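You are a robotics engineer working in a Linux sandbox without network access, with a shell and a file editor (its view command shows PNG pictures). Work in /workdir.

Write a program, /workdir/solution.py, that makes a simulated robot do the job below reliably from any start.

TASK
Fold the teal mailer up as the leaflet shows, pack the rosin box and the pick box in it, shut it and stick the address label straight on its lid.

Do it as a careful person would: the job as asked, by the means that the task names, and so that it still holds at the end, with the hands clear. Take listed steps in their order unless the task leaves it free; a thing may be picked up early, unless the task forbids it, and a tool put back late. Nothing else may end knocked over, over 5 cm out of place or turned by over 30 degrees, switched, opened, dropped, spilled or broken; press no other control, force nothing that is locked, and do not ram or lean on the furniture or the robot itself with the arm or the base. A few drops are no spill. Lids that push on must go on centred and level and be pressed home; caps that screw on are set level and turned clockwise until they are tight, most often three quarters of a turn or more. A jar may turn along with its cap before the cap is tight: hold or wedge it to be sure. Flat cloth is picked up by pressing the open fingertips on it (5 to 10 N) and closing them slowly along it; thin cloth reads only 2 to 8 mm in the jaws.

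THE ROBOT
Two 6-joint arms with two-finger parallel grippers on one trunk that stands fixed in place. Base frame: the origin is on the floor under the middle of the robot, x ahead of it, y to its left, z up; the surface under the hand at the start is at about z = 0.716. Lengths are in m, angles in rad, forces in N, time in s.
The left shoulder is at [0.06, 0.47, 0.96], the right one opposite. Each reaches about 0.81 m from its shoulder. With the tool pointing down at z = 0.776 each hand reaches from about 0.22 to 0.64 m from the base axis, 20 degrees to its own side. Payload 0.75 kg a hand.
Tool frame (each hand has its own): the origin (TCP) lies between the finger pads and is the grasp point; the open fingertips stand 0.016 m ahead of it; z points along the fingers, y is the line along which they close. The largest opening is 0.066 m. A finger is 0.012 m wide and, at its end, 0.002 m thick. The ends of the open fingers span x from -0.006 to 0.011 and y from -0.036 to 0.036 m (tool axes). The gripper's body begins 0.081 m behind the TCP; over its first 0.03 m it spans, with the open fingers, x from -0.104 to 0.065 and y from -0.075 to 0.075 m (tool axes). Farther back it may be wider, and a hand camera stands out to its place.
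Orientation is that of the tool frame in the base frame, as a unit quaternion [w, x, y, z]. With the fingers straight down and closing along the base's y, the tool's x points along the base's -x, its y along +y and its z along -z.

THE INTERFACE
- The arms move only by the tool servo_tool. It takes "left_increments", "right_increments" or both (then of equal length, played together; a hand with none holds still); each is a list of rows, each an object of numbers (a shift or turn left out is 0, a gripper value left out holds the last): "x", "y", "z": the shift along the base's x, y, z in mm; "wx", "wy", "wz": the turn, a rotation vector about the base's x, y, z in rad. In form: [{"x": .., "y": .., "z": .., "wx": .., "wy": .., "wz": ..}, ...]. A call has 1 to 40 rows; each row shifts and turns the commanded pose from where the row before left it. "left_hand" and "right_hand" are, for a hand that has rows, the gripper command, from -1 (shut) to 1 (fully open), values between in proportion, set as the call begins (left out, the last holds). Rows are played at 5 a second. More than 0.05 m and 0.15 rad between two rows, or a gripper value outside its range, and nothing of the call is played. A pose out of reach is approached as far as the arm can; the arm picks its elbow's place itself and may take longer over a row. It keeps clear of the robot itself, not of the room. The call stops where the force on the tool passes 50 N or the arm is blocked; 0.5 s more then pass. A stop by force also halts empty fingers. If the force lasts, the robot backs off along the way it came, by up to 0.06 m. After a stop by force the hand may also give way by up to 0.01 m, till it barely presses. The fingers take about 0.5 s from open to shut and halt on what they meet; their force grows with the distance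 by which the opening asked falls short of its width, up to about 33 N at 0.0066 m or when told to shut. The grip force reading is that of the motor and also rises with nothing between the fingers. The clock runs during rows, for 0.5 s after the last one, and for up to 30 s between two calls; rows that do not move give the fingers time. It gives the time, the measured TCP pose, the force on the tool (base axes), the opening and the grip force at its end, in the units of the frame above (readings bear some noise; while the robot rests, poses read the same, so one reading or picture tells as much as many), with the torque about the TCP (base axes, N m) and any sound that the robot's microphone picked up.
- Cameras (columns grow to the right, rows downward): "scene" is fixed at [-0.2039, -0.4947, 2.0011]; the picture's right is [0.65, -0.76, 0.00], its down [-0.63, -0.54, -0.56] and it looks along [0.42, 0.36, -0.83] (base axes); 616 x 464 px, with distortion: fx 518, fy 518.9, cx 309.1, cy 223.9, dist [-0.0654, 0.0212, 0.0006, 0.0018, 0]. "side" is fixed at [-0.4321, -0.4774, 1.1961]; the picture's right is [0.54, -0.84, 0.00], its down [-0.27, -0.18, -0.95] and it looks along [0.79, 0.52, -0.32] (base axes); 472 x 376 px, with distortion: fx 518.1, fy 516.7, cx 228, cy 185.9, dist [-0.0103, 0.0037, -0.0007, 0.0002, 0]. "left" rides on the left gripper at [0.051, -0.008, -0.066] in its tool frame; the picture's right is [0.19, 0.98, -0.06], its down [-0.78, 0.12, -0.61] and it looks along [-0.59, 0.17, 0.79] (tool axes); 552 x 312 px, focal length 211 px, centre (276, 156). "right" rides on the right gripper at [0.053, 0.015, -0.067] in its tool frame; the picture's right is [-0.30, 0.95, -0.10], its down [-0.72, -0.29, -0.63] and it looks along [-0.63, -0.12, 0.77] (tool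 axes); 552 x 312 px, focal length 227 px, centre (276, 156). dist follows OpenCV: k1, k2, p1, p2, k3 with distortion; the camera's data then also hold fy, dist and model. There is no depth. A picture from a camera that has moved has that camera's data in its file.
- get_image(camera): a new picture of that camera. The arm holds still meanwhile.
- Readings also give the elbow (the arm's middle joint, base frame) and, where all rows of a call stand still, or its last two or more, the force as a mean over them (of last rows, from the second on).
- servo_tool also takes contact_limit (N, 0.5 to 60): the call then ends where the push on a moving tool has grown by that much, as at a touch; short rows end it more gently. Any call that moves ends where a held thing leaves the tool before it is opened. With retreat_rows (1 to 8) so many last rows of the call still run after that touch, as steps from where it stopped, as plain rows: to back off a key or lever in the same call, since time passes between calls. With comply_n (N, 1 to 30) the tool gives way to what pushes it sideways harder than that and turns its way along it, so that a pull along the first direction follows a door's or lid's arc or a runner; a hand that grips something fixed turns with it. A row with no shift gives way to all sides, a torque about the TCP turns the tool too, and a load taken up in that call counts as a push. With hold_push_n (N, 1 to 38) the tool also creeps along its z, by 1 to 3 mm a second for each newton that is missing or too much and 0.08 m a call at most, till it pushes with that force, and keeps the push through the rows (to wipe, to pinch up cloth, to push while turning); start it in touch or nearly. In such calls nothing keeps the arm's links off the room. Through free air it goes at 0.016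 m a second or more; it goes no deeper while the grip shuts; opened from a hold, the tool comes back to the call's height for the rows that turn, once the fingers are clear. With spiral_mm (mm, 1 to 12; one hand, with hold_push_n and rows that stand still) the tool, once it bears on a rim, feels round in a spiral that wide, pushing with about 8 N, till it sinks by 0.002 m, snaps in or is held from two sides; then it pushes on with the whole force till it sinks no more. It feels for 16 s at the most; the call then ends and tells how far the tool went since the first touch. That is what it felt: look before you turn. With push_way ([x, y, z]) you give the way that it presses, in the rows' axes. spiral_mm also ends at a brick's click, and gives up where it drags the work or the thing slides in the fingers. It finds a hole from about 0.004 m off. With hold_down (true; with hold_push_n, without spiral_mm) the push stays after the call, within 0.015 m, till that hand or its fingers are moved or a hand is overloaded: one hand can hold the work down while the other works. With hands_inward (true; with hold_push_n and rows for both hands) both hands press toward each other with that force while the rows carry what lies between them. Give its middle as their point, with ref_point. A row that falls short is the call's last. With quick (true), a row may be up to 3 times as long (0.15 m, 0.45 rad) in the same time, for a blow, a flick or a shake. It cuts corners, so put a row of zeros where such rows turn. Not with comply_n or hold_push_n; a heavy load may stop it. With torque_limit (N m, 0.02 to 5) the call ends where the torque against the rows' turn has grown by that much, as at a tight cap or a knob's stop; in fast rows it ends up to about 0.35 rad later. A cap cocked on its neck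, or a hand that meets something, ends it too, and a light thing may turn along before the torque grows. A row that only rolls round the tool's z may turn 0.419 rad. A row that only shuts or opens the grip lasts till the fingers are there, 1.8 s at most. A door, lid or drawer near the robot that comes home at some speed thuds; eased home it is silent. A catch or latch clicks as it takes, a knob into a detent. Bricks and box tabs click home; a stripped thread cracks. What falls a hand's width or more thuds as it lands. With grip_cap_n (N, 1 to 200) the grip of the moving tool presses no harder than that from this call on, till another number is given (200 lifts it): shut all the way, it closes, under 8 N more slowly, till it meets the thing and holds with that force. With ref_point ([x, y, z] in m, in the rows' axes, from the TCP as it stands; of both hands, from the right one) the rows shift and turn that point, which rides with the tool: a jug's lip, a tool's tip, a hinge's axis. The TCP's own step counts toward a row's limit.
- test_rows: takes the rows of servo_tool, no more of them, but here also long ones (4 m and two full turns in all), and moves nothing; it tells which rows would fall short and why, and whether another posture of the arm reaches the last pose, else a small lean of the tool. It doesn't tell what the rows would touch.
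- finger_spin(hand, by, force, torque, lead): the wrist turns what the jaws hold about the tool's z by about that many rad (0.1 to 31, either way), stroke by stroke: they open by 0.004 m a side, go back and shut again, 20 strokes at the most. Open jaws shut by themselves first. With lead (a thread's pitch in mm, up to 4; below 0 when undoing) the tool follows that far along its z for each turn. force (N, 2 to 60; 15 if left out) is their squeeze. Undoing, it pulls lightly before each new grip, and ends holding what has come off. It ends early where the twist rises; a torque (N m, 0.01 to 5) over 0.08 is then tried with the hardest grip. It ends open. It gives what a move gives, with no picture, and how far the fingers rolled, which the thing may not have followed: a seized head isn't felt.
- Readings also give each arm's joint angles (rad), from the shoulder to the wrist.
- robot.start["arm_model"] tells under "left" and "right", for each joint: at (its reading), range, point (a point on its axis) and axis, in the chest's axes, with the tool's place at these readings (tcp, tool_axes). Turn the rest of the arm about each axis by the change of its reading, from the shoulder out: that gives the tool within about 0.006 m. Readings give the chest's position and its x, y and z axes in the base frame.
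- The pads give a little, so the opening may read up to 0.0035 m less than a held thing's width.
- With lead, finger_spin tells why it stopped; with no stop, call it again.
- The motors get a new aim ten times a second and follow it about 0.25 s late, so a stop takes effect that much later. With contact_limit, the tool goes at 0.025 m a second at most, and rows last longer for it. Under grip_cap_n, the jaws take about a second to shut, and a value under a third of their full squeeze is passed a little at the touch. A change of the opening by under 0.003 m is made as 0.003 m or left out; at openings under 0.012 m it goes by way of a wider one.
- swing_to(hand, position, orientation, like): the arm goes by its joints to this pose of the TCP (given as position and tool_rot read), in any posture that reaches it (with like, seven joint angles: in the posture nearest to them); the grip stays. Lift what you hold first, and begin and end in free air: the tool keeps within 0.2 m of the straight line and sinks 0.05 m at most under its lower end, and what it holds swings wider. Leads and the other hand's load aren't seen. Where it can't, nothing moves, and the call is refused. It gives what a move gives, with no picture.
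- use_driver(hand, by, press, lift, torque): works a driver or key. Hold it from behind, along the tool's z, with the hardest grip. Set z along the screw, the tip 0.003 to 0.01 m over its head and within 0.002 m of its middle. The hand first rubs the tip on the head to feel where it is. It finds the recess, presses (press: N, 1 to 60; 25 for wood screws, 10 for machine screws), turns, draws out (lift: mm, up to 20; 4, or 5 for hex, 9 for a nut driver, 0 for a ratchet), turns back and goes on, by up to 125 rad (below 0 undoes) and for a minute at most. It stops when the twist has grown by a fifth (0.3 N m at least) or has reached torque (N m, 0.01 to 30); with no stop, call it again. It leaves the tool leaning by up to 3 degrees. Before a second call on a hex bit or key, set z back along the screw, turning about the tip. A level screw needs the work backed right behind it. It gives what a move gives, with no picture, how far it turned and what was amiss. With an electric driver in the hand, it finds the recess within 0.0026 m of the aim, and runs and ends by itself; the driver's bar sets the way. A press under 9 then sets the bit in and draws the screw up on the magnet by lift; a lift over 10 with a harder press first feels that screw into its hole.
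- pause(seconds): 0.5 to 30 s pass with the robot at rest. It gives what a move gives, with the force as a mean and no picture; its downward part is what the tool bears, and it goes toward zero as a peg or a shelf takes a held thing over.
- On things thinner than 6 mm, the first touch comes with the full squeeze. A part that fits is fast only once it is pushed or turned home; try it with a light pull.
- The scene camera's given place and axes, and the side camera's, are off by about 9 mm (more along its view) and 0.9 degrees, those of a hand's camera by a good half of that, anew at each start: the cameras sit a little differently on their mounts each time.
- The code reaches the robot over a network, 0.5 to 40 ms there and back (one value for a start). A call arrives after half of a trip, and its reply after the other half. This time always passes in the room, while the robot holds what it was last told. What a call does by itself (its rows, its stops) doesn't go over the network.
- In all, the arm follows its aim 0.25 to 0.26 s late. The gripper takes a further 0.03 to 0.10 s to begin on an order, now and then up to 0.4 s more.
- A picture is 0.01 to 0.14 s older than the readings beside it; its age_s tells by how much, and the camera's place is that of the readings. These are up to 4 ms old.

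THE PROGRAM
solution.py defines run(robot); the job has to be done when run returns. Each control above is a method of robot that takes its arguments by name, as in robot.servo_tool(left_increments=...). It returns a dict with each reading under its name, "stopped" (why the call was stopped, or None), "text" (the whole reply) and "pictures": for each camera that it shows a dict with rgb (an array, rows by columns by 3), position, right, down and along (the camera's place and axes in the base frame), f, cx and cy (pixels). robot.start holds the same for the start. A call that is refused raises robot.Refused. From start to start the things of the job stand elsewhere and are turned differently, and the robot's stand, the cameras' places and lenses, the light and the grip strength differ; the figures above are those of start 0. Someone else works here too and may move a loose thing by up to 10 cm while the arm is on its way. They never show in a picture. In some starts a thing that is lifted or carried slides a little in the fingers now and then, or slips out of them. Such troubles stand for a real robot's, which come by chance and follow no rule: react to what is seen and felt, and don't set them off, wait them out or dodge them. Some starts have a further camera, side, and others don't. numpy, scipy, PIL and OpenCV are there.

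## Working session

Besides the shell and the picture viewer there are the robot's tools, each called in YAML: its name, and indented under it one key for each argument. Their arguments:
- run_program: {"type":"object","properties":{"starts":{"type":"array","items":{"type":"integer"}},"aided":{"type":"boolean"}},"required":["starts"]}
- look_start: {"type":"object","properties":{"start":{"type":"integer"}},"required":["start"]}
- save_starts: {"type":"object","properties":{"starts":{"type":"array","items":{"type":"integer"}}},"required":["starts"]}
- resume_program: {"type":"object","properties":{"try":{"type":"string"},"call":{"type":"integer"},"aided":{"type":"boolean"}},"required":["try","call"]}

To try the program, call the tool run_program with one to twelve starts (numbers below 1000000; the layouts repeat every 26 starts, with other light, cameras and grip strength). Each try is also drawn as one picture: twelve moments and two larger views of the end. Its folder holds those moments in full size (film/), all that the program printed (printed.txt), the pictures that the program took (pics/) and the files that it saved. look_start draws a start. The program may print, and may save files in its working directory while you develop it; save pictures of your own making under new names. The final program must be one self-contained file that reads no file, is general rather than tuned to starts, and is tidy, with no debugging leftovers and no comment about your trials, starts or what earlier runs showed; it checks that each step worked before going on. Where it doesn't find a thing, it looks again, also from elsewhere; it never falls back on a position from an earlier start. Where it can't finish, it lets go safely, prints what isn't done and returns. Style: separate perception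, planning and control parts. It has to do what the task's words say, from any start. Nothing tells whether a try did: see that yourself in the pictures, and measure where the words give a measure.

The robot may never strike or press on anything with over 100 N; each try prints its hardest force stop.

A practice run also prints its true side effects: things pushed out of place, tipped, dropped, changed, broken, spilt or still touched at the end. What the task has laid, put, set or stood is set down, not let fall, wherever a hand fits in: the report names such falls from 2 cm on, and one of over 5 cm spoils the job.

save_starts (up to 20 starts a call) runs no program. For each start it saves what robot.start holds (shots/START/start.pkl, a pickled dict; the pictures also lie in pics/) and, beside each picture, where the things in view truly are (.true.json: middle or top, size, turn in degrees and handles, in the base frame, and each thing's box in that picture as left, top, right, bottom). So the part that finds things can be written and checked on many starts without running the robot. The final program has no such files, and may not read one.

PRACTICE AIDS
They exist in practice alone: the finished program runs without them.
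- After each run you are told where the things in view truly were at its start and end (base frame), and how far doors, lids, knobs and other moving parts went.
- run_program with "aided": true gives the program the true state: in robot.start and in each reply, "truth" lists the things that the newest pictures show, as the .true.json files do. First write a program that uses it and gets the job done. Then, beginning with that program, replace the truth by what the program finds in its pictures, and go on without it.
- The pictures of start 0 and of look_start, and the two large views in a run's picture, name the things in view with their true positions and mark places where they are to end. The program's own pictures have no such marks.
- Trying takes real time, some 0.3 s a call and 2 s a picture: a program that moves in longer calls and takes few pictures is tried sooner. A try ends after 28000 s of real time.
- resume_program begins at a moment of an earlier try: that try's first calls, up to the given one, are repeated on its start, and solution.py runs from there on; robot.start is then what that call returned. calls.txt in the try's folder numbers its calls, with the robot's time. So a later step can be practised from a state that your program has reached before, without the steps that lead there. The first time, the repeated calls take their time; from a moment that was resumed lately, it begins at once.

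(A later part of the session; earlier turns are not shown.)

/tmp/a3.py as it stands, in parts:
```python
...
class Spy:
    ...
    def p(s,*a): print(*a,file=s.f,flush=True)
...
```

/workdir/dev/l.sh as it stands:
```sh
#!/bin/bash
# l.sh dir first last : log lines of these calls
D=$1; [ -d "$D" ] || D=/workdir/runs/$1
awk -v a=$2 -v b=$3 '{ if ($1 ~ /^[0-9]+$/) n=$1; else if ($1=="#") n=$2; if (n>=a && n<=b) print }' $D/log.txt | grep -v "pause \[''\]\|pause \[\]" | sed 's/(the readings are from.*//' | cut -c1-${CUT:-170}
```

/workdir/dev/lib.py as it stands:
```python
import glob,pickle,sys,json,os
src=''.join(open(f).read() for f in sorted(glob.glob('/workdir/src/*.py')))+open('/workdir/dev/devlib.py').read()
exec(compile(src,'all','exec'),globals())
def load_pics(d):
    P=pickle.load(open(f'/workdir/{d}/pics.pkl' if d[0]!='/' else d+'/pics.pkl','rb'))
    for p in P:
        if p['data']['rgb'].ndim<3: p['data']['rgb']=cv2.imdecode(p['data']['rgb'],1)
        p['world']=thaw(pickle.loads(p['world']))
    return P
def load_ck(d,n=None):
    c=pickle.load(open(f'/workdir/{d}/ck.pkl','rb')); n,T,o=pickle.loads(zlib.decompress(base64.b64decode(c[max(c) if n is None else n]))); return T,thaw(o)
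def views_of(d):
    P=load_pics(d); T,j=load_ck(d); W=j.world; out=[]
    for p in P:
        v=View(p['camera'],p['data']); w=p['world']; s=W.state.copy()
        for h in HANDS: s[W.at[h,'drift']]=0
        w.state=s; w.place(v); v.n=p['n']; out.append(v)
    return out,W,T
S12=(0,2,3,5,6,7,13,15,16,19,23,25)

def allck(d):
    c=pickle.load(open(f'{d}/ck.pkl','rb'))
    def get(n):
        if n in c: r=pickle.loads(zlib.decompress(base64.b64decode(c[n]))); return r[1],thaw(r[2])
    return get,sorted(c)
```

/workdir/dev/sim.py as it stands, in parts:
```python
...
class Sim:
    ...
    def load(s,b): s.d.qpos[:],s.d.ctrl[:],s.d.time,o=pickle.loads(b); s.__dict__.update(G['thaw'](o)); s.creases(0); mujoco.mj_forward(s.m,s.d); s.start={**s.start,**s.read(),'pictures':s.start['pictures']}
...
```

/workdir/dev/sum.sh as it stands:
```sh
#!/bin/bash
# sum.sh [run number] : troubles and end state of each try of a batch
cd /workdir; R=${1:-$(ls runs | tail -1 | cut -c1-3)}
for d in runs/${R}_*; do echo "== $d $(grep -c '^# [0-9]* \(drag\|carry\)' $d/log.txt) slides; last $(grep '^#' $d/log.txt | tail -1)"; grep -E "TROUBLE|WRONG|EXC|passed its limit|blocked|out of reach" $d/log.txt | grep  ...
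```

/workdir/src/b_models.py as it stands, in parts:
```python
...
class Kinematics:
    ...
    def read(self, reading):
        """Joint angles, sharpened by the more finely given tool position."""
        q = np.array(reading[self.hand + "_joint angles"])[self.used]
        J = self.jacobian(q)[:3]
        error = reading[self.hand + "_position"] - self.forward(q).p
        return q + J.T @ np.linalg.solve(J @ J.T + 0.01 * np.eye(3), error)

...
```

run_program:
  starts: [26,28,29,45,49,31,40,46]
  aided: true

```text
start 26: the program ran to its end; ended at 1555 s after 810 calls; force stops 0; side effects: none; picture: runs/075_start26/film.png
truly, at the start (base frame, m): teal mailer middle [0.327, -0.073, 0.718], turned -140.0 degrees; rosin box middle [0.395, 0.195, 0.727], turned -141.0 degrees; teal mailer inside top [0.33, -0.076, 0.719], turned -140.0 degrees; pick box middle [0.488, 0.203, 0.726], turned -116.0 degrees; address label middle [0.288, -0.418, 0.791], turned -102.0 degrees; teal mailer left front ear middle [0.361, 0.064, 0.718], turned to -0.0 degrees (shut 90.0, open 0.0); teal mailer left wall top middle [0.45, 0.029, 0.718], turned to 0.0 degrees (shut 90.0, open 0.0); teal mailer left inner wall middle [0.477, 0.051, 0.718], turned to 0.0 degrees (shut 90.0, open 0.0); teal mailer left outer wall middle [0.424, 0.007, 0.718], turned to -0.0 degrees (shut 90.0, open 0.0); teal mailer lid middle [0.435, -0.204, 0.718], turned to -0.0 degrees (shut 90.0, open 0.0); teal mailer tuck flap middle [0.486, -0.265, 0.718], turned to -0.0 degrees (shut 90.0, open 0.0); teal mailer right lid wing middle [0.354, -0.271, 0.718], turned to 0.0 degrees (shut 90.0, open 0.0); teal mailer back wall middle [0.382, -0.139, 0.718], turned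 to -0.0 degrees (shut 90.0, open 0.0); teal mailer front wall middle [0.273, -0.007, 0.718], turned to 0.0 degrees (shut 90.0, open 0.0); teal mailer left lid wing middle [0.516, -0.137, 0.718], turned to 0.0 degrees (shut 90.0, open 0.0); teal mailer left back ear middle [0.468, -0.065, 0.718], turned to 0.0 degrees (shut 90.0, open 0.0)
truly, at the end (base frame, m): address label middle [0.287, -0.365, 0.791], turned -73.0 degrees; teal mailer left wall top middle [0.413, 0.106, 0.781], turned to 93.9 degrees (shut 90.0, open 0.0); teal mailer left outer wall middle [0.413, 0.109, 0.75], turned to 89.6 degrees (shut 90.0, open 0.0); teal mailer left inner wall middle [0.413, 0.102, 0.749], turned to 85.4 degrees (shut 90.0, open 0.0); teal mailer left lid wing middle [0.414, 0.096, 0.755], turned to 93.2 degrees (shut 90.0, open 0.0); teal mailer lid middle [0.413, 0.016, 0.779], turned to 91.3 degrees (shut 90.0, open 0.0); teal mailer front wall middle [0.359, 0.016, 0.749], turned to 89.2 degrees (shut 90.0, open 0.0); teal mailer tuck flap middle [0.362, 0.016, 0.748], turned to 88.3 degrees (shut 90.0, open 0.0); label feeder middle [0.325, -0.354, 0.754], turned -73.0 degrees; teal mailer right lid wing middle [0.414, -0.065, 0.755], turned to 93.6 degrees (shut 90.0, open 0.0); teal mailer right wall top middle [0.413, -0.075, 0.781], turned to 94.9 degrees (shut 90.0, open 0.0); teal mailer right inner wall middle [0.413, -0.071, 0.749], turned to 85.5 degrees (shut 90.0, open 0.0); teal mailer right outer wall middle [0.413, -0.078, 0.75], turned to 89.6 degrees (shut 90.0, open 0.0); mailer leaflet middle [0.768, 0.359, 0.849], turned -104.0 degrees
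truly, parts that move: teal mailer left front ear turns from 90 (shut) to 0 (open) degrees: -0 at the start, -38.5 to 165.1 on the way, 89.5 at the end; teal mailer left wall top turns from 90 (shut) to 0 (open) degrees: 0 at the start, -0.2 to 95.2 on the way, 93.9 at the end; teal mailer left inner wall turns from 90 (shut) to 0 (open) degrees: 0 at the start, -0.1 to 118.6 on the way, 85.4 at the end; teal mailer left outer wall turns from 90 (shut) to 0 (open) degrees: -0 at the start, -0.1 to 90.5 on the way, 89.6 at the end; teal mailer lid turns from 90 (shut) to 0 (open) degrees: -0 at the start, -3.4 to 91.3 on the way, 91.3 at the end; teal mailer tuck flap turns from 90 (shut) to 0 (open) degrees: -0 at the start, -0 to 123.4 on the way, 88.3 at the end; teal mailer right lid wing turns from 90 (shut) to 0 (open) degrees: 0 at the start, -1.5 to 168.9 on the way, 93.6 at the end; teal mailer back wall turns from 90 (shut) to 0 (open) degrees: -0 at the start, -0 to 149.4 on the way, 91.1 at the end
Trying again to raise the back wall: a hand cannot reach where it has to go.
Trying again to raise the back wall: a hand cannot reach where it has to go.
Trying again to raise the back wall: a hand cannot reach where it has to go.
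Trying again to raise the back wall: a hand cannot reach where it has to go.
Trying again to get at the label: the label is too close to the robot.
Trying again to get at the label: the label is not where it was.
Trying again to get at the label: the label is not where it was.
Trying again to get at the label: the label is not where it was.

start 28: the program ran to its end; ended at 1748 s after 923 calls; force stops 0; side effects: none; picture: runs/075_start28/film.png
truly, at the start (base frame, m): teal mailer middle [0.346, -0.091, 0.73], turned -128.0 degrees; rosin box middle [0.319, 0.278, 0.74], turned -120.0 degrees; teal mailer inside top [0.349, -0.093, 0.732], turned -128.0 degrees; pick box middle [0.414, 0.218, 0.738], turned -131.0 degrees; address label middle [0.234, -0.382, 0.804], turned -88.0 degrees; teal mailer back wall middle [0.414, -0.144, 0.73], turned to -0.0 degrees (shut 90.0, open 0.0); teal mailer right back ear middle [0.342, -0.232, 0.73], turned to 0.0 degrees (shut 90.0, open 0.0); teal mailer right outer wall middle [0.269, -0.19, 0.73], turned to -0.0 degrees (shut 90.0, open 0.0); teal mailer lid middle [0.48, -0.195, 0.73], turned to -0.0 degrees (shut 90.0, open 0.0); teal mailer right lid wing middle [0.415, -0.278, 0.73], turned to 0.0 degrees (shut 90.0, open 0.0); teal mailer left back ear middle [0.482, -0.053, 0.73], turned to 0.0 degrees (shut 90.0, open 0.0); teal mailer front wall middle [0.279, -0.039, 0.73], turned to 0.0 degrees (shut 90.0, open 0.0); teal mailer right front ear middle [0.21, -0.129, 0.73], turned to -0.0 degrees (shut 90.0, open 0.0); teal mailer tuck flap middle [0.543, -0.244, 0.73], turned to -0.0 degrees (shut 90.0, open 0.0); teal mailer left lid wing middle [0.544, -0.112, 0.73],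 turned to 0.0 degrees (shut 90.0, open 0.0); label feeder middle [0.274, -0.38, 0.766], turned -88.0 degrees
truly, at the end (base frame, m): address label middle [0.402, 0.006, 0.793], turned -83.0 degrees; label feeder middle [0.253, -0.277, 0.766], turned -40.0 degrees; teal mailer right wall top middle [0.413, -0.061, 0.793], turned to 93.2 degrees (shut 90.0, open 0.0); teal mailer right outer wall middle [0.414, -0.064, 0.762], turned to 89.6 degrees (shut 90.0, open 0.0); teal mailer right inner wall middle [0.413, -0.057, 0.762], turned to 86.1 degrees (shut 90.0, open 0.0); teal mailer right lid wing middle [0.413, -0.052, 0.768], turned to 92.3 degrees (shut 90.0, open 0.0); teal mailer lid middle [0.401, 0.029, 0.791], turned to 91.5 degrees (shut 90.0, open 0.0); teal mailer front wall middle [0.347, 0.021, 0.761], turned to 89.4 degrees (shut 90.0, open 0.0); teal mailer tuck flap middle [0.35, 0.022, 0.76], turned to 88.1 degrees (shut 90.0, open 0.0); teal mailer back wall middle [0.454, 0.036, 0.762], turned to 91.0 degrees (shut 90.0, open 0.0); teal mailer left wall top middle [0.388, 0.118, 0.793], turned to 93.2 degrees (shut 90.0, open 0.0); teal mailer left lid wing middle [0.391, 0.109, 0.768], turned to 93.7 degrees (shut 90.0, open 0.0); teal mailer left inner wall middle [0.389, 0.114, 0.762], turned to 86.1 degrees (shut 90.0, open 0.0); teal mailer left outer wall middle [0.388, 0.121, 0.762], turned to 89.6 degrees (shut 90.0, open 0.0)
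truly, parts that move: teal mailer back wall turns from 90 (shut) to 0 (open) degrees: -0 at the start, -0 to 149.3 on the way, 91 at the end; teal mailer right back ear turns from 90 (shut) to 0 (open) degrees: 0 at the start, -30.6 to 165.3 on the way, 89.5 at the end; teal mailer right outer wall turns from 90 (shut) to 0 (open) degrees: -0 at the start, -0.1 to 90.5 on the way, 89.6 at the end; teal mailer lid turns from 90 (shut) to 0 (open) degrees: -0 at the start, -3.7 to 91.5 on the way, 91.5 at the end; teal mailer right lid wing turns from 90 (shut) to 0 (open) degrees: 0 at the start, -0.4 to 165.7 on the way, 92.3 at the end; teal mailer left back ear turns from 90 (shut) to 0 (open) degrees: 0 at the start, -32.8 to 165.9 on the way, 89.7 at the end; teal mailer front wall turns from 90 (shut) to 0 (open) degrees: 0 at the start, 0 to 152.2 on the way, 89.4 at the end; teal mailer right front ear turns from 90 (shut) to 0 (open) degrees: -0 at the start, -43.5 to 165.4 on the way, 89.5 at the end
Trying again to raise the back wall: the back crease is at 0 degrees.
Trying again to get at the label: the label is too close to the robot.
Trying again to leave the feeder as it stood: a move was cut short.
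Trying again to leave the feeder as it stood: a move was cut short.
Trying again to leave the feeder as it stood: a move was cut short.
Trying again to leave the feeder as it stood: a move was cut short.

start 29: the program ran to its end; ended at 1564 s after 801 calls; force stops 0; side effects: none; picture: runs/075_start29/film.png
truly, at the start (base frame, m): teal mailer middle [0.329, -0.173, 0.724], turned -88.0 degrees; rosin box middle [0.344, 0.181, 0.733], turned -124.0 degrees; teal mailer inside top [0.333, -0.173, 0.726], turned -88.0 degrees; pick box middle [0.439, 0.17, 0.732], turned 140.0 degrees; address label middle [0.272, -0.466, 0.798], turned -111.0 degrees; teal mailer right back ear middle [0.417, -0.284, 0.724], turned to 0.0 degrees (shut 90.0, open 0.0); teal mailer right outer wall middle [0.334, -0.298, 0.724], turned to -0.0 degrees (shut 90.0, open 0.0); teal mailer right wall top middle [0.335, -0.333, 0.724], turned to 0.0 degrees (shut 90.0, open 0.0); teal mailer right lid wing middle [0.502, -0.272, 0.724], turned to 0.0 degrees (shut 90.0, open 0.0); teal mailer right inner wall middle [0.336, -0.367, 0.724], turned to 0.0 degrees (shut 90.0, open 0.0); teal mailer back wall middle [0.415, -0.17, 0.724], turned to -0.0 degrees (shut 90.0, open 0.0); teal mailer lid middle [0.498, -0.167, 0.724], turned to -0.0 degrees (shut 90.0, open 0.0); teal mailer right front ear middle [0.249, -0.29, 0.724], turned to -0.0 degrees (shut 90.0, open 0.0); label feeder middle [0.31, -0.48, 0.76], turned -111.0 degrees; teal mailer left inner wall middle [0.322, 0.021, 0.724], turned to 0.0 degrees (shut 90.0, open 0.0); teal mailer left wall top middle [0.323, -0.014, 0.724], turned to 0.0 degrees (shut 90.0, open 0.0)
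truly, at the end (base frame, m): teal mailer middle [0.396, 0.008, 0.724], turned -88.0 degrees; address label middle [0.397, -0.017, 0.787], turned -90.0 degrees; teal mailer left wall top middle [0.393, 0.098, 0.787], turned to 93.5 degrees (shut 90.0, open 0.0); teal mailer right wall top middle [0.399, -0.082, 0.787], turned to 93.2 degrees (shut 90.0, open 0.0); teal mailer left outer wall middle [0.393, 0.101, 0.756], turned to 89.6 degrees (shut 90.0, open 0.0); teal mailer right outer wall middle [0.399, -0.086, 0.756], turned to 89.6 degrees (shut 90.0, open 0.0); teal mailer left inner wall middle [0.393, 0.094, 0.756], turned to 85.9 degrees (shut 90.0, open 0.0); teal mailer right inner wall middle [0.399, -0.079, 0.756], turned to 86.1 degrees (shut 90.0, open 0.0); teal mailer left lid wing middle [0.394, 0.088, 0.762], turned to 93.2 degrees (shut 90.0, open 0.0); teal mailer right lid wing middle [0.4, -0.073, 0.762], turned to 92.8 degrees (shut 90.0, open 0.0); teal mailer lid middle [0.396, 0.008, 0.785], turned to 91.5 degrees (shut 90.0, open 0.0); teal mailer front wall middle [0.341, 0.006, 0.755], turned to 89.4 degrees (shut 90.0, open 0.0); label feeder middle [0.312, -0.46, 0.76], turned -104.0 degrees
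truly, parts that move: teal mailer right back ear turns from 90 (shut) to 0 (open) degrees: 0 at the start, -28.3 to 165.6 on the way, 89.5 at the end; teal mailer right outer wall turns from 90 (shut) to 0 (open) degrees: -0 at the start, -0.1 to 90.4 on the way, 89.6 at the end; teal mailer right wall top turns from 90 (shut) to 0 (open) degrees: 0 at the start, -0.2 to 98.3 on the way, 93.2 at the end; teal mailer right lid wing turns from 90 (shut) to 0 (open) degrees: 0 at the start, -17.5 to 166.7 on the way, 92.8 at the end; teal mailer right inner wall turns from 90 (shut) to 0 (open) degrees: 0 at the start, 0 to 111.9 on the way, 86.1 at the end; teal mailer back wall turns from 90 (shut) to 0 (open) degrees: -0 at the start, -0 to 148.3 on the way, 91 at the end; teal mailer lid turns from 90 (shut) to 0 (open) degrees: -0 at the start, -4.6 to 91.5 on the way, 91.5 at the end; teal mailer right front ear turns from 90 (shut) to 0 (open) degrees: -0 at the start, -63.3 to 164.9 on the way, 89.5 at the end
Trying again to raise the back wall: the back crease is at -0 degrees.
Trying again to get at the label: the label is too close to the robot.
Trying again to leave the feeder as it stood: the feeder is still turned.

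start 45: the program ran to its end; ended at 332 s after 183 calls; force stops 0; side effects: none; picture: runs/075_start45/film.png
truly, at the start (base frame, m): teal mailer middle [0.309, 0.104, 0.723], turned -87.0 degrees; rosin box middle [0.378, 0.304, 0.732], turned -77.0 degrees; teal mailer inside top [0.313, 0.104, 0.724], turned -87.0 degrees; pick box middle [0.477, 0.299, 0.732], turned -99.0 degrees; address label middle [0.271, -0.239, 0.796], turned -125.0 degrees; teal mailer right outer wall middle [0.316, -0.021, 0.723], turned to -0.0 degrees (shut 90.0, open 0.0); teal mailer right wall top middle [0.318, -0.055, 0.723], turned to 0.0 degrees (shut 90.0, open 0.0); teal mailer right back ear middle [0.4, -0.004, 0.723], turned to 0.0 degrees (shut 90.0, open 0.0); teal mailer right inner wall middle [0.32, -0.09, 0.723], turned to 0.0 degrees (shut 90.0, open 0.0); teal mailer right front ear middle [0.232, -0.015, 0.723], turned to -0.0 degrees (shut 90.0, open 0.0); teal mailer right lid wing middle [0.484, 0.009, 0.723], turned to 0.0 degrees (shut 90.0, open 0.0); teal mailer back wall middle [0.394, 0.109, 0.723], turned to -0.0 degrees (shut 90.0, open 0.0); teal mailer left inner wall middle [0.297, 0.298, 0.723], turned to 0.0 degrees (shut 90.0, open 0.0); teal mailer left back ear middle [0.386, 0.223, 0.723], turned to 0.0 degrees (shut 90.0, open 0.0); teal mailer left wall top middle [0.299, 0.264, 0.723], turned to 0.0 degrees (shut 90.0, open 0.0); teal mailer front wall middle [0.224, 0.099, 0.723], turned to 0.0 degrees (shut 90.0, open 0.0)
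truly, at the end (base frame, m): teal mailer middle [0.309, 0.104, 0.723], turned -87.0 degrees; rosin box middle [0.378, 0.304, 0.732], turned -77.0 degrees; teal mailer inside top [0.313, 0.104, 0.724], turned -87.0 degrees; pick box middle [0.519, 0.289, 0.732], turned -99.0 degrees; address label middle [0.271, -0.239, 0.796], turned -125.0 degrees; teal mailer left lid wing middle [0.472, 0.219, 0.723], turned to 0.0 degrees (shut 90.0, open 0.0); teal mailer right inner wall middle [0.32, -0.09, 0.723], turned to 0.0 degrees (shut 90.0, open 0.0); teal mailer right wall top middle [0.318, -0.055, 0.723], turned to 0.0 degrees (shut 90.0, open 0.0); label feeder middle [0.304, -0.262, 0.759], turned -125.0 degrees; teal mailer left back ear middle [0.386, 0.223, 0.723], turned to 0.0 degrees (shut 90.0, open 0.0); teal mailer right front ear middle [0.232, -0.015, 0.723], turned to -0.0 degrees (shut 90.0, open 0.0); teal mailer right outer wall middle [0.316, -0.021, 0.723], turned to -0.0 degrees (shut 90.0, open 0.0); teal mailer tuck flap middle [0.558, 0.119, 0.723], turned to -0.0 degrees (shut 90.0, open 0.0); teal mailer lid middle [0.478, 0.114, 0.723], turned to -0.0 degrees (shut 90.0, open 0.0); teal mailer back wall middle [0.394, 0.109, 0.723], turned to -0.0 degrees (shut 90.0, open 0.0); teal mailer right back ear middle [0.4, -0.004, 0.723], turned to 0.0 degrees (shut 90.0, open 0.0)
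truly, parts that move: teal mailer right outer wall turns from 90 (shut) to 0 (open) degrees: -0 at the start, -0 to -0 on the way, -0 at the end; teal mailer right wall top turns from 90 (shut) to 0 (open) degrees: 0 at the start, 0 to 0 on the way, 0 at the end; teal mailer right back ear turns from 90 (shut) to 0 (open) degrees: 0 at the start, 0 to 0 on the way, 0 at the end; teal mailer right inner wall turns from 90 (shut) to 0 (open) degrees: 0 at the start, 0 to 0 on the way, 0 at the end; teal mailer right front ear turns from 90 (shut) to 0 (open) degrees: -0 at the start, -0 to -0 on the way, -0 at the end; teal mailer right lid wing turns from 90 (shut) to 0 (open) degrees: 0 at the start, 0 to 0 on the way, 0 at the end; teal mailer back wall turns from 90 (shut) to 0 (open) degrees: -0 at the start, -0 to -0 on the way, -0 at the end; teal mailer left inner wall turns from 90 (shut) to 0 (open) degrees: 0 at the start, 0 to 0 on the way, 0 at the end
Trying again to raise the back wall: the fingers missed the pick box.
Trying again to raise the back wall: the fingers missed the pick box.
Trying again to raise the back wall: the pick box is not where it was.
Trying again to raise the back wall: the pick box is not where it was.

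start 49: the program ran to its end; ended at 1592 s after 834 calls; force stops 0; side effects: none; picture: runs/075_start49/film.png
truly, at the start (base frame, m): teal mailer middle [0.343, 0.006, 0.727], turned -114.0 degrees; rosin box middle [0.415, 0.316, 0.736], turned -117.0 degrees; teal mailer inside top [0.346, 0.005, 0.728], turned -114.0 degrees; pick box middle [0.513, 0.281, 0.735], turned 27.0 degrees; address label middle [0.234, -0.259, 0.801], turned -119.0 degrees; teal mailer right outer wall middle [0.292, -0.108, 0.727], turned to -0.0 degrees (shut 90.0, open 0.0); teal mailer right back ear middle [0.374, -0.132, 0.727], turned to 0.0 degrees (shut 90.0, open 0.0); teal mailer right wall top middle [0.278, -0.14, 0.727], turned to 0.0 degrees (shut 90.0, open 0.0); teal mailer left front ear middle [0.312, 0.145, 0.727], turned to -0.0 degrees (shut 90.0, open 0.0); teal mailer right inner wall middle [0.264, -0.171, 0.727], turned to 0.0 degrees (shut 90.0, open 0.0); label feeder middle [0.27, -0.279, 0.763], turned -119.0 degrees; teal mailer back wall middle [0.421, -0.028, 0.727], turned to -0.0 degrees (shut 90.0, open 0.0); teal mailer left outer wall middle [0.393, 0.121, 0.727], turned to -0.0 degrees (shut 90.0, open 0.0); teal mailer right front ear middle [0.22, -0.064, 0.727], turned to -0.0 degrees (shut 90.0, open 0.0); teal mailer left wall top middle [0.407, 0.153, 0.727], turned to 0.0 degrees (shut 90.0, open 0.0); teal mailer right lid wing middle [0.455, -0.158, 0.727], turned to 0.0 degrees (shut 90.0, open 0.0)
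truly, at the end (base frame, m): address label middle [0.23, -0.072, 0.801], turned -51.0 degrees; teal mailer left wall top middle [0.403, 0.117, 0.79], turned to 93.0 degrees (shut 90.0, open 0.0); teal mailer right wall top middle [0.436, -0.06, 0.79], turned to 92.4 degrees (shut 90.0, open 0.0); teal mailer left outer wall middle [0.402, 0.121, 0.759], turned to 89.6 degrees (shut 90.0, open 0.0); teal mailer right outer wall middle [0.437, -0.063, 0.759], turned to 89.6 degrees (shut 90.0, open 0.0); teal mailer left inner wall middle [0.404, 0.114, 0.759], turned to 86.3 degrees (shut 90.0, open 0.0); teal mailer left lid wing middle [0.406, 0.109, 0.765], turned to 92.3 degrees (shut 90.0, open 0.0); teal mailer right inner wall middle [0.436, -0.056, 0.759], turned to 86.9 degrees (shut 90.0, open 0.0); teal mailer right lid wing middle [0.436, -0.051, 0.765], turned to 92.0 degrees (shut 90.0, open 0.0); label feeder middle [0.252, -0.048, 0.763], turned -49.0 degrees; teal mailer lid middle [0.42, 0.029, 0.788], turned to 91.3 degrees (shut 90.0, open 0.0); teal mailer front wall middle [0.366, 0.019, 0.758], turned to 89.7 degrees (shut 90.0, open 0.0)
truly, parts that move: teal mailer right outer wall turns from 90 (shut) to 0 (open) degrees: -0 at the start, -0.1 to 90.5 on the way, 89.6 at the end; teal mailer right back ear turns from 90 (shut) to 0 (open) degrees: 0 at the start, -28.1 to 165.4 on the way, 89.5 at the end; teal mailer right wall top turns from 90 (shut) to 0 (open) degrees: 0 at the start, -0.1 to 94.9 on the way, 92.4 at the end; teal mailer left front ear turns from 90 (shut) to 0 (open) degrees: -0 at the start, -44.7 to 165.9 on the way, 89.5 at the end; teal mailer right inner wall turns from 90 (shut) to 0 (open) degrees: 0 at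 the start, 0 to 112.2 on the way, 86.9 at the end; teal mailer back wall turns from 90 (shut) to 0 (open) degrees: -0 at the start, -0 to 148.4 on the way, 90.7 at the end; teal mailer left outer wall turns from 90 (shut) to 0 (open) degrees: -0 at the start, -0.3 to 90.9 on the way, 89.6 at the end; teal mailer right front ear turns from 90 (shut) to 0 (open) degrees: -0 at the start, -44.7 to 172 on the way, 89.8 at the end
Trying again to get at the label: the label is too close to the robot.
Trying again to get at the label: the label is too close to the robot.
Trying again to get at the label: the label is too close to the robot.
Trying again to get at the label: the label is too close to the robot.

start 31: the program ran to its end; ended at 1821 s after 960 calls; force stops 0; side effects: none; picture: runs/075_start31/film.png
truly, at the start (base frame, m): teal mailer middle [0.323, -0.123, 0.714], turned -99.0 degrees; rosin box middle [0.356, 0.168, 0.724], turned -96.0 degrees; teal mailer inside top [0.327, -0.124, 0.716], turned -99.0 degrees; pick box middle [0.46, 0.108, 0.723], turned -180.0 degrees; address label middle [0.248, -0.436, 0.788], turned -95.0 degrees; teal mailer right back ear middle [0.389, -0.249, 0.714], turned to 0.0 degrees (shut 90.0, open 0.0); teal mailer right lid wing middle [0.474, -0.254, 0.714], turned to 0.0 degrees (shut 90.0, open 0.0); teal mailer left inner wall middle [0.354, 0.069, 0.714], turned to 0.0 degrees (shut 90.0, open 0.0); teal mailer left wall top middle [0.349, 0.035, 0.714], turned to 0.0 degrees (shut 90.0, open 0.0); teal mailer left outer wall middle [0.343, 0.0, 0.714], turned to -0.0 degrees (shut 90.0, open 0.0); teal mailer right outer wall middle [0.304, -0.247, 0.714], turned to -0.0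 degrees (shut 90.0, open 0.0); teal mailer right wall top middle [0.298, -0.281, 0.714], turned to 0.0 degrees (shut 90.0, open 0.0); teal mailer left front ear middle [0.258, 0.002, 0.714], turned to -0.0 degrees (shut 90.0, open 0.0); teal mailer left back ear middle [0.424, -0.024, 0.714], turned to 0.0 degrees (shut 90.0, open 0.0); teal mailer right inner wall middle [0.293, -0.315, 0.714], turned to 0.0 degrees (shut 90.0, open 0.0); teal mailer back wall middle [0.408, -0.137, 0.714], turned to -0.0 degrees (shut 90.0, open 0.0)
truly, at the end (base frame, m): address label middle [0.398, -0.017, 0.777], turned -92.0 degrees; teal mailer left wall top middle [0.406, 0.095, 0.777], turned to 93.2 degrees (shut 90.0, open 0.0); teal mailer left outer wall middle [0.406, 0.099, 0.746], turned to 89.6 degrees (shut 90.0, open 0.0); teal mailer left inner wall middle [0.406, 0.092, 0.746], turned to 86.2 degrees (shut 90.0, open 0.0); teal mailer left lid wing middle [0.407, 0.086, 0.752], turned to 93.9 degrees (shut 90.0, open 0.0); label feeder middle [0.253, -0.308, 0.75], turned -40.0 degrees; teal mailer right wall top middle [0.398, -0.085, 0.777], turned to 93.2 degrees (shut 90.0, open 0.0); teal mailer right outer wall middle [0.398, -0.088, 0.746], turned to 89.6 degrees (shut 90.0, open 0.0); teal mailer right inner wall middle [0.398, -0.081, 0.746], turned to 86.1 degrees (shut 90.0, open 0.0); teal mailer right lid wing middle [0.399, -0.075, 0.752], turned to 94.3 degrees (shut 90.0, open 0.0); mailer leaflet middle [0.659, 0.377, 0.845], turned -89.0 degrees; teal mailer lid middle [0.402, 0.005, 0.775], turned to 91.5 degrees (shut 90.0, open 0.0); teal mailer front wall middle [0.348, 0.008, 0.745], turned to 89.4 degrees (shut 90.0, open 0.0)
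truly, parts that move: teal mailer right back ear turns from 90 (shut) to 0 (open) degrees: 0 at the start, -31.8 to 166.1 on the way, 89.5 at the end; teal mailer right lid wing turns from 90 (shut) to 0 (open) degrees: 0 at the start, -0.4 to 172 on the way, 94.3 at the end; teal mailer left inner wall turns from 90 (shut) to 0 (open) degrees: 0 at the start, 0 to 112.2 on the way, 86.2 at the end; teal mailer left wall top turns from 90 (shut) to 0 (open) degrees: 0 at the start, -0.2 to 97.7 on the way, 93.2 at the end; teal mailer left outer wall turns from 90 (shut) to 0 (open) degrees: -0 at the start, -0.1 to 90.7 on the way, 89.6 at the end; teal mailer right outer wall turns from 90 (shut) to 0 (open) degrees: -0 at the start, -0.1 to 90.4 on the way, 89.6 at the end; teal mailer right wall top turns from 90 (shut) to 0 (open) degrees: 0 at the start, -0.4 to 98.3 on the way, 93.2 at the end; teal mailer left front ear turns from 90 (shut) to 0 (open) degrees: -0 at the start, -42 to 166.3 on the way, 89.5 at the end
Trying again to raise the back wall: the back crease is at 1 degrees.
Trying again to raise the back wall: the back crease is at 1 degrees.
Trying again to get at the label: the label is too close to the robot.
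Trying again to leave the feeder as it stood: a move was cut short.
Trying again to leave the feeder as it stood: a hand cannot reach where it has to go.
Trying again to leave the feeder as it stood: a hand cannot reach where it has to go.
Trying again to leave the feeder as it stood: a hand cannot reach where it has to go.

start 40: the program ran to its end; ended at 1323 s after 654 calls; force stops 0; side effects: none; picture: runs/075_start40/film.png
truly, at the start (base frame, m): teal mailer middle [0.314, -0.022, 0.718], turned -128.0 degrees; rosin box middle [0.353, 0.271, 0.728], turned -127.0 degrees; teal mailer inside top [0.317, -0.025, 0.719], turned -128.0 degrees; pick box middle [0.474, 0.27, 0.726], turned 116.0 degrees; address label middle [0.277, -0.346, 0.792], turned -104.0 degrees; teal mailer right back ear middle [0.309, -0.164, 0.718], turned to 0.0 degrees (shut 90.0, open 0.0); teal mailer left inner wall middle [0.435, 0.13, 0.718], turned to 0.0 degrees (shut 90.0, open 0.0); teal mailer back wall middle [0.381, -0.075, 0.718], turned to -0.0 degrees (shut 90.0, open 0.0); teal mailer left wall top middle [0.413, 0.103, 0.718], turned to 0.0 degrees (shut 90.0, open 0.0); teal mailer left front ear middle [0.319, 0.119, 0.718], turned to -0.0 degrees (shut 90.0, open 0.0); teal mailer right lid wing middle [0.382, -0.21, 0.718], turned to 0.0 degrees (shut 90.0, open 0.0); teal mailer right outer wall middle [0.236, -0.12, 0.718], turned to -0.0 degrees (shut 90.0, open 0.0); teal mailer left outer wall middle [0.392, 0.076, 0.718], turned to -0.0 degrees (shut 90.0, open 0.0); teal mailer right wall top middle [0.215, -0.148, 0.718], turned to 0.0 degrees (shut 90.0, open 0.0); teal mailer lid middle [0.447, -0.128, 0.718],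 turned to -0.0 degrees (shut 90.0, open 0.0); teal mailer right inner wall middle [0.194, -0.174, 0.718], turned to 0.0 degrees (shut 90.0, open 0.0)
truly, at the end (base frame, m): address label middle [0.401, -0.003, 0.781], turned -87.0 degrees; label feeder middle [0.333, -0.337, 0.754], turned -95.0 degrees; teal mailer left wall top middle [0.391, 0.111, 0.781], turned to 93.3 degrees (shut 90.0, open 0.0); teal mailer right wall top middle [0.407, -0.068, 0.781], turned to 93.5 degrees (shut 90.0, open 0.0); teal mailer right outer wall middle [0.407, -0.072, 0.75], turned to 89.6 degrees (shut 90.0, open 0.0); teal mailer left outer wall middle [0.391, 0.115, 0.75], turned to 89.6 degrees (shut 90.0, open 0.0); teal mailer right inner wall middle [0.407, -0.065, 0.75], turned to 85.9 degrees (shut 90.0, open 0.0); teal mailer left inner wall middle [0.391, 0.107, 0.75], turned to 86.1 degrees (shut 90.0, open 0.0); teal mailer right lid wing middle [0.408, -0.059, 0.756], turned to 91.6 degrees (shut 90.0, open 0.0); teal mailer left lid wing middle [0.393, 0.102, 0.756], turned to 92.0 degrees (shut 90.0, open 0.0); teal mailer lid middle [0.399, 0.021, 0.779], turned to 91.5 degrees (shut 90.0, open 0.0); teal mailer front wall middle [0.345, 0.017, 0.749], turned to 89.4 degrees (shut 90.0, open 0.0); teal mailer back wall middle [0.452, 0.026, 0.75], turned to 91.0 degrees (shut 90.0, open 0.0)
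truly, parts that move: teal mailer right back ear turns from 90 (shut) to 0 (open) degrees: 0 at the start, -32.1 to 165.9 on the way, 89.5 at the end; teal mailer left inner wall turns from 90 (shut) to 0 (open) degrees: 0 at the start, -0.2 to 119.5 on the way, 86.1 at the end; teal mailer back wall turns from 90 (shut) to 0 (open) degrees: -0 at the start, -0 to 149.6 on the way, 91 at the end; teal mailer left wall top turns from 90 (shut) to 0 (open) degrees: 0 at the start, -0.1 to 95.8 on the way, 93.3 at the end; teal mailer left front ear turns from 90 (shut) to 0 (open) degrees: -0 at the start, -24.9 to 165.2 on the way, 89.5 at the end; teal mailer right lid wing turns from 90 (shut) to 0 (open) degrees: 0 at the start, -1.3 to 164.5 on the way, 91.6 at the end; teal mailer right outer wall turns from 90 (shut) to 0 (open) degrees: -0 at the start, -0.1 to 90.5 on the way, 89.6 at the end; teal mailer left outer wall turns from 90 (shut) to 0 (open) degrees: -0 at the start, -0.1 to 91.1 on the way, 89.6 at the end
Trying again to pack the rosin box: the rosin box is not where it was.

start 46: the program ran to its end; ended at 1466 s after 776 calls; force stops 0; side effects: none; picture: runs/075_start46/film.png
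truly, at the start (base frame, m): teal mailer middle [0.281, -0.003, 0.715], turned -93.0 degrees; rosin box middle [0.225, 0.305, 0.725], turned -90.0 degrees; teal mailer inside top [0.285, -0.003, 0.716], turned -93.0 degrees; pick box middle [0.394, 0.264, 0.723], turned 140.0 degrees; address label middle [0.252, -0.345, 0.788], turned -70.0 degrees; teal mailer left back ear middle [0.371, 0.107, 0.715], turned to 0.0 degrees (shut 90.0, open 0.0); teal mailer left inner wall middle [0.29, 0.191, 0.715], turned to 0.0 degrees (shut 90.0, open 0.0); teal mailer left wall top middle [0.289, 0.157, 0.715], turned to 0.0 degrees (shut 90.0, open 0.0); teal mailer left outer wall middle [0.287, 0.122, 0.715], turned to -0.0 degrees (shut 90.0, open 0.0); teal mailer left lid wing middle [0.456, 0.095, 0.715], turned to 0.0 degrees (shut 90.0, open 0.0); teal mailer right back ear middle [0.36, -0.12, 0.715], turned to 0.0 degrees (shut 90.0, open 0.0); teal mailer right outer wall middle [0.276, -0.127, 0.715], turned to -0.0 degrees (shut 90.0, open 0.0); teal mailer right wall top middle [0.274, -0.162, 0.715], turned to 0.0 degrees (shut 90.0, open 0.0); teal mailer left front ear middle [0.203, 0.115, 0.715], turned to -0.0 degrees (shut 90.0, open 0.0); teal mailer back wall middle [0.367, -0.007, 0.715], turned to -0.0 degrees (shut 90.0, open 0.0); teal mailer right inner wall middle [0.272, -0.196, 0.715], turned to 0.0 degrees (shut 90.0, open 0.0)
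truly, at the end (base frame, m): address label middle [0.393, -0.001, 0.778], turned -82.0 degrees; label feeder middle [0.262, -0.287, 0.751], turned -46.0 degrees; teal mailer left wall top middle [0.372, 0.112, 0.778], turned to 93.5 degrees (shut 90.0, open 0.0); teal mailer left outer wall middle [0.371, 0.115, 0.746], turned to 89.6 degrees (shut 90.0, open 0.0); teal mailer left inner wall middle [0.373, 0.108, 0.746], turned to 85.8 degrees (shut 90.0, open 0.0); teal mailer left lid wing middle [0.375, 0.103, 0.752], turned to 93.6 degrees (shut 90.0, open 0.0); teal mailer right wall top middle [0.403, -0.066, 0.778], turned to 93.3 degrees (shut 90.0, open 0.0); teal mailer right outer wall middle [0.404, -0.069, 0.746], turned to 89.6 degrees (shut 90.0, open 0.0); teal mailer right inner wall middle [0.402, -0.062, 0.746], turned to 86.0 degrees (shut 90.0, open 0.0); teal mailer right lid wing middle [0.403, -0.056, 0.752], turned to 92.6 degrees (shut 90.0, open 0.0); teal mailer front wall middle [0.334, 0.014, 0.746], turned to 89.4 degrees (shut 90.0, open 0.0); teal mailer lid middle [0.388, 0.023, 0.775], turned to 91.5 degrees (shut 90.0, open 0.0); mailer leaflet middle [0.592, 0.432, 0.846], turned -98.0 degrees
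truly, parts that move: teal mailer left back ear turns from 90 (shut) to 0 (open) degrees: 0 at the start, -33.7 to 166.7 on the way, 89.5 at the end; teal mailer left inner wall turns from 90 (shut) to 0 (open) degrees: 0 at the start, 0 to 119.2 on the way, 85.8 at the end; teal mailer left wall top turns from 90 (shut) to 0 (open) degrees: 0 at the start, -0.2 to 95.2 on the way, 93.5 at the end; teal mailer left outer wall turns from 90 (shut) to 0 (open) degrees: -0 at the start, -0.1 to 90.4 on the way, 89.6 at the end; teal mailer left lid wing turns from 90 (shut) to 0 (open) degrees: 0 at the start, -14.7 to 172 on the way, 93.6 at the end; teal mailer right back ear turns from 90 (shut) to 0 (open) degrees: 0 at the start, -31.4 to 167.1 on the way, 89.5 at the end; teal mailer right outer wall turns from 90 (shut) to 0 (open) degrees: -0 at the start, -0.1 to 90.4 on the way, 89.6 at the end; teal mailer right wall top turns from 90 (shut) to 0 (open) degrees: 0 at the start, -0.3 to 98.4 on the way, 93.3 at the end
Trying again to get at the label: the label is too close to the robot.
Trying again to leave the feeder as it stood: a move was cut short.
Trying again to leave the feeder as it stood: a move was cut short.
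Trying again to leave the feeder as it stood: a move was cut short.
Trying again to leave the feeder as it stood: a move was cut short.
```

```bash
cd /workdir; dev/sum.sh
```

```text
== runs/075_start26 7 slides; last # 802 present_label right
TROUBLE 89 a hand cannot reach where it has to go < drag make_room
TROUBLE 118 a hand cannot reach where it has to go < drag make_room
TROUBLE 147 a hand cannot reach where it has to go < drag make_room
TROUBLE 176 a hand cannot reach where it has to go < drag make_room
TROUBLE 658 the label is too close to the robot < present_label perform
TROUBLE 696 the label is not where it was < see_feeder present_label
TROUBLE 734 the label is not where it was < see_feeder present_label
TROUBLE 772 the label is not where it was < see_feeder present_label
== runs/075_start28 6 slides; last # 921 turn_feeder left
TROUBLE 168 the back crease is at 0 degrees < inspect do_next_step
  WRONG front 92 is 84
  WRONG front 92 is 84
TROUBLE 710 the label is too close to the robot < present_label perform
  WRONG lid 102 is 91
  WRONG lid 106 is 91
798 R 196,-219,81 e0,0,34 | right hand out of reach, approached as far as the arm can: row 4 (row 4: the arm would meet the robot's body; sh
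TROUBLE 798 a move was cut short < turn_feeder return_feeder
== runs/075_start29 6 slides; last # 790 turn_feeder right
TROUBLE 166 the back crease is at -0 degrees < inspect do_next_step
TROUBLE 656 the label is too close to the robot < present_label perform
  WRONG lid 100 is 91
  WRONG lid 103 is 91
TROUBLE 760 the feeder is still turned < return_feeder perform
== runs/075_start31 5 slides; last # 958 turn_feeder left
TROUBLE 163 the back crease is at 1 degrees < inspect do_next_step
TROUBLE 237 the back crease is at 1 degrees < inspect do_next_step
  WRONG front 90 is 73
TROUBLE 745 the label is too close to the robot < present_label perform
  WRONG lid 100 is 91
832 R 239,-179,97 e0,-1,50 | right hand out of reach, approached as far as the arm can: row 3 (row 3: the arm would meet the robot's body; s
TROUBLE 832 a move was cut short < turn_feeder return_feeder
833 R 237,-175,97 e13,22,-81 w57.2 | right hand out of reach, approached as far as the arm can: row 1 (row 1: the arm would meet the robot's
== runs/075_start40 5 slides; last # 643 turn_feeder right
TROUBLE 427 the rosin box is not where it was < take_box pack
== runs/075_start45 0 slides; last # 181 take_box left pick box
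TROUBLE 64 the fingers missed the pick box < take_box clear_boxes
TROUBLE 99 the fingers missed the pick box < take_box clear_boxes
TROUBLE 127 the pick box is not where it was < take_box clear_boxes
TROUBLE 155 the pick box is not where it was < take_box clear_boxes
TROUBLE 183 the pick box is not where it was < take_box clear_boxes
EXC Trouble('the pick box is not where it was') work>do_next_step>make_room>clear_boxes>g>take_box>check
== runs/075_start46 6 slides; last # 774 turn_feeder right
TROUBLE 564 the label is too close to the robot < present_label perform
  WRONG lid 100 is 91
  WRONG lid 103 is 91
648 R 193,-198,84 e-1,-2,37 | right hand out of reach, approached as far as the arm can: row 4 (row 4: the arm would meet the robot's body; 
TROUBLE 648 a move was cut short < turn_feeder return_feeder
649 R 193,-194,84 e19,17,-81 w56.8 | right hand out of reach, approached as far as the arm can: row 1 (row 1: the arm would meet the robot's
TROUBLE 649 a move was cut short < back_off recover
680 R 193,-198,83 e-1,-1,37 | right hand out of reach, approached as far as the arm can: row 4 (row 4: the arm would meet the robot's body; 
== runs/075_start49 5 slides; last # 828 turn_feeder right
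TROUBLE 565 the label is too close to the robot < present_label perform
  WRONG lid 100 is 91
TROUBLE 633 the label is too close to the robot < present_label perform
  WRONG lid 102 is 91
  WRONG lid 105 is 91
  WRONG lid 108 is 91
  WRONG lid 111 is 91
TROUBLE 717 the label is too close to the robot < present_label perform
```

```bash
cd /workdir && for s in 26 28 29 31 40 46 49; do echo; echo -n "== $s: "; awk '/^#/{c=$3; if(c=="turn_feeder"||c=="lay_label"||c=="recover"||c=="return_feeder") printf " [%s]",substr(c,1,3)} {for(i=1;i<=NF;i++) if($i ~ /^A[0-9]/ && c!="lay_label" && c!="press_label") printf " %s",$i}' runs/075_start$s/log.txt | sed 's/,[78][0-9][0-9]\//\//g' | cut -c1-330; done; echo; n=$(grep "turn_feeder" runs/075_start28/log.txt | head -1 | cut -d' ' -f2); dev/l.sh 075_start28 $((n-3)) $((n+12))
```

```text
== 26:  A288,-418/-102 [rec] [rec] [rec] [rec] [tur] A290,-385/-89 [tur] A287,-372/-80 [tur] A287,-365/-73 [rec] [rec] [rec] [rec]

== 28:  A234,-382/-88 [rec] [tur] A227,-338/-74 [tur] A225,-317/-56 A225,-318/-56 [tur] A227,-308/-40 [rec] [lay] [ret] [tur] [rec] [ret] [tur] [rec] [ret] [tur] [rec] [ret] [tur] [rec] [ret] [tur]

== 29:  A272,-466/-111 [rec] [tur] A276,-408/-90 [tur] A271,-382/-69 [tur] A269,-376/-62 [rec] [lay] [ret] [tur] [tur] [tur] [rec] [ret] [tur]

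== 31:  A248,-436/-95 [rec] [rec] [tur] A240,-386/-76 [tur] A226,-356/-61 [tur] A227,-339/-40 [rec] [lay] [ret] [tur] [rec] [ret] [tur] [rec] [ret] [tur] [rec] [ret] [tur] [rec] [ret] [tur]

== 40:  A277,-346/-104 [rec] [tur] A285,-319/-72 [lay] [ret] [tur]

== 46:  A252,-345/-70 [tur] A242,-328/-60 [tur] A237,-319/-52 [tur] A233,-315/-46 [rec] [lay] [ret] [tur] [rec] [ret] [tur] [rec] [ret] [tur] [rec] [ret] [tur] [rec] [ret] [tur]

== 49:  A234,-259/-119 [tur] A244,-175/-89 [tur] A233,-124/-74 [tur] A223,-91/-61/t42 [rec] A223,-91/-61/t43 [tur] A230,-72/-51 [tur] [tur] [rec] [tur] [tur] [tur] [rec] [tur] [tur] [tur] [rec] [tur] [tur] [tur]

686 R 393,-176,149 |
688 R 449,-173,137 |
  note feeder 0.74 236,-379/-86 err 2,3,0/2
  note feeder 0.92 235,-380/-88 err 1,2,0/0
# 689 turn_feeder right
690 R 486,-91,147 w36.1 |
691 R 486,-93,47 |
692 R 389,-76,45 e10,4,-2 w36.9 | A227,-338,804/-74
693 R 394,-65,146 w36.1 |
694 R 391,-189,148 w66.1 |
696 R 425,-146,138 |
  note feeder 0.71 228,-335/-73 err 1,3,0/1
  note feeder 0.92 228,-335/-74 err 1,3,0/-0
# 697 turn_feeder right
698 R 419,-82,146 w36.1 |
699 R 421,-83,46 |
700 R 342,-75,45 e9,12,-1 w37.2 | A225,-317,806/-56
701 R 346,-71,145 w36.1 | A225,-318,806/-56
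```

```bash
cd /workdir; python3 - <<'E'
import json,glob,re
out={}
for f in glob.glob('shots/*/pics/*.true.json'):
    s=int(f.split('/')[1])
    for t in (lambda d:d if isinstance(d,list) else d.get('things',[]))(json.load(open(f))):
        if t['name']=='address label': out[s%26]=(round(t['centre'][0]*1e3),round(t['centre'][1]*1e3),round(t['centre'][2]*1e3),round(t['yaw']))
print(sorted(out.items(),key=lambda kv:kv[1]))
E
```

```text
[(2, (234, -382, 804, -88)), (23, (234, -259, 801, -119)), (5, (248, -436, 788, -95)), (20, (252, -345, 788, -70)), (18, (269, -323, 786, -83)), (19, (271, -239, 796, -125)), (3, (272, -466, 798, -111)), (6, (273, -479, 793, -59)), (14, (277, -346, 792, -104)), (0, (288, -418, 791, -102)), (8, (306, -379, 795, -82)), (11, (317, -439, 798, -86)), (1, (325, -386, 798, -107)), (9, (334, -361, 805, -89)), (10, (336, -336, 798, -102)), (17, (337, -305, 804, -101)), (24, (341, -385, 802, -74)), (22, (350, -343, 787, -78)), (21, (353, -300, 797, -114)), (4, (354, -413, 796, -59)), (7, (373, -358, 796, -94)), (12, (381, -346, 789, -74)), (16, (385, -311, 793, -92)), (25, (436, -295, 790, -82)), (13, (462, -254, 801, -101)), (15, (465, -295, 794, -60))]
```

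```bash
cd /workdir && n=$(grep "lay_label" runs/075_start28/log.txt | head -1 | cut -d' ' -f2); python3 - $n <<'E'
import sys
exec(open('dev/lib.py').read())
n=int(sys.argv[1]); P=load_pics('runs/075_start28'); Q=[p for p in P if p['n'] in(687,689)]+[p for p in P if n+8<p['n']<n+22 and p['camera']=='left'][:2]
P=load_pics('runs/075_start49'); Q+=[p for p in P if p['camera']=='right' and 535<p['n']<545][-1:]
P=load_pics('runs/075_start26'); Q+=[p for p in P if p['n']==696]
print([p['n'] for p in Q]); ims=[p['data']['rgb'][::-1,::-1,::-1] for p in Q]
cv2.imwrite('v/a.png',np.vstack([np.hstack(ims[i:i+2]) for i in (0,2,4)]))
E
dev/l.sh 075_start26 640 697 | grep note
```

```text
[687, 689, 762, 766, 538, 696]
  note feeder 0.95 293,-386/-91 err 3,-1,3/-2
  note feeder 0.93 293,-386/-89 err 3,-1,3/-0
  note feeder 0.92 291,-372/-78 err 4,0,3/2
  note feeder 0.95 291,-372/-79 err 4,0,3/1
  note feeder 0.74 355,-594/-104 err 68,-229,4/-31
  note feeder 0.00 195,-754/-149 err -92,-389,4/14
  note feeder 0.02 356,-592/-107 err 69,-227,8/-34
  note feeder 0.00 195,-754/-149 err -92,-389,4/14
  note feeder 0.03 355,-592/-108 err 68,-227,13/-35
```

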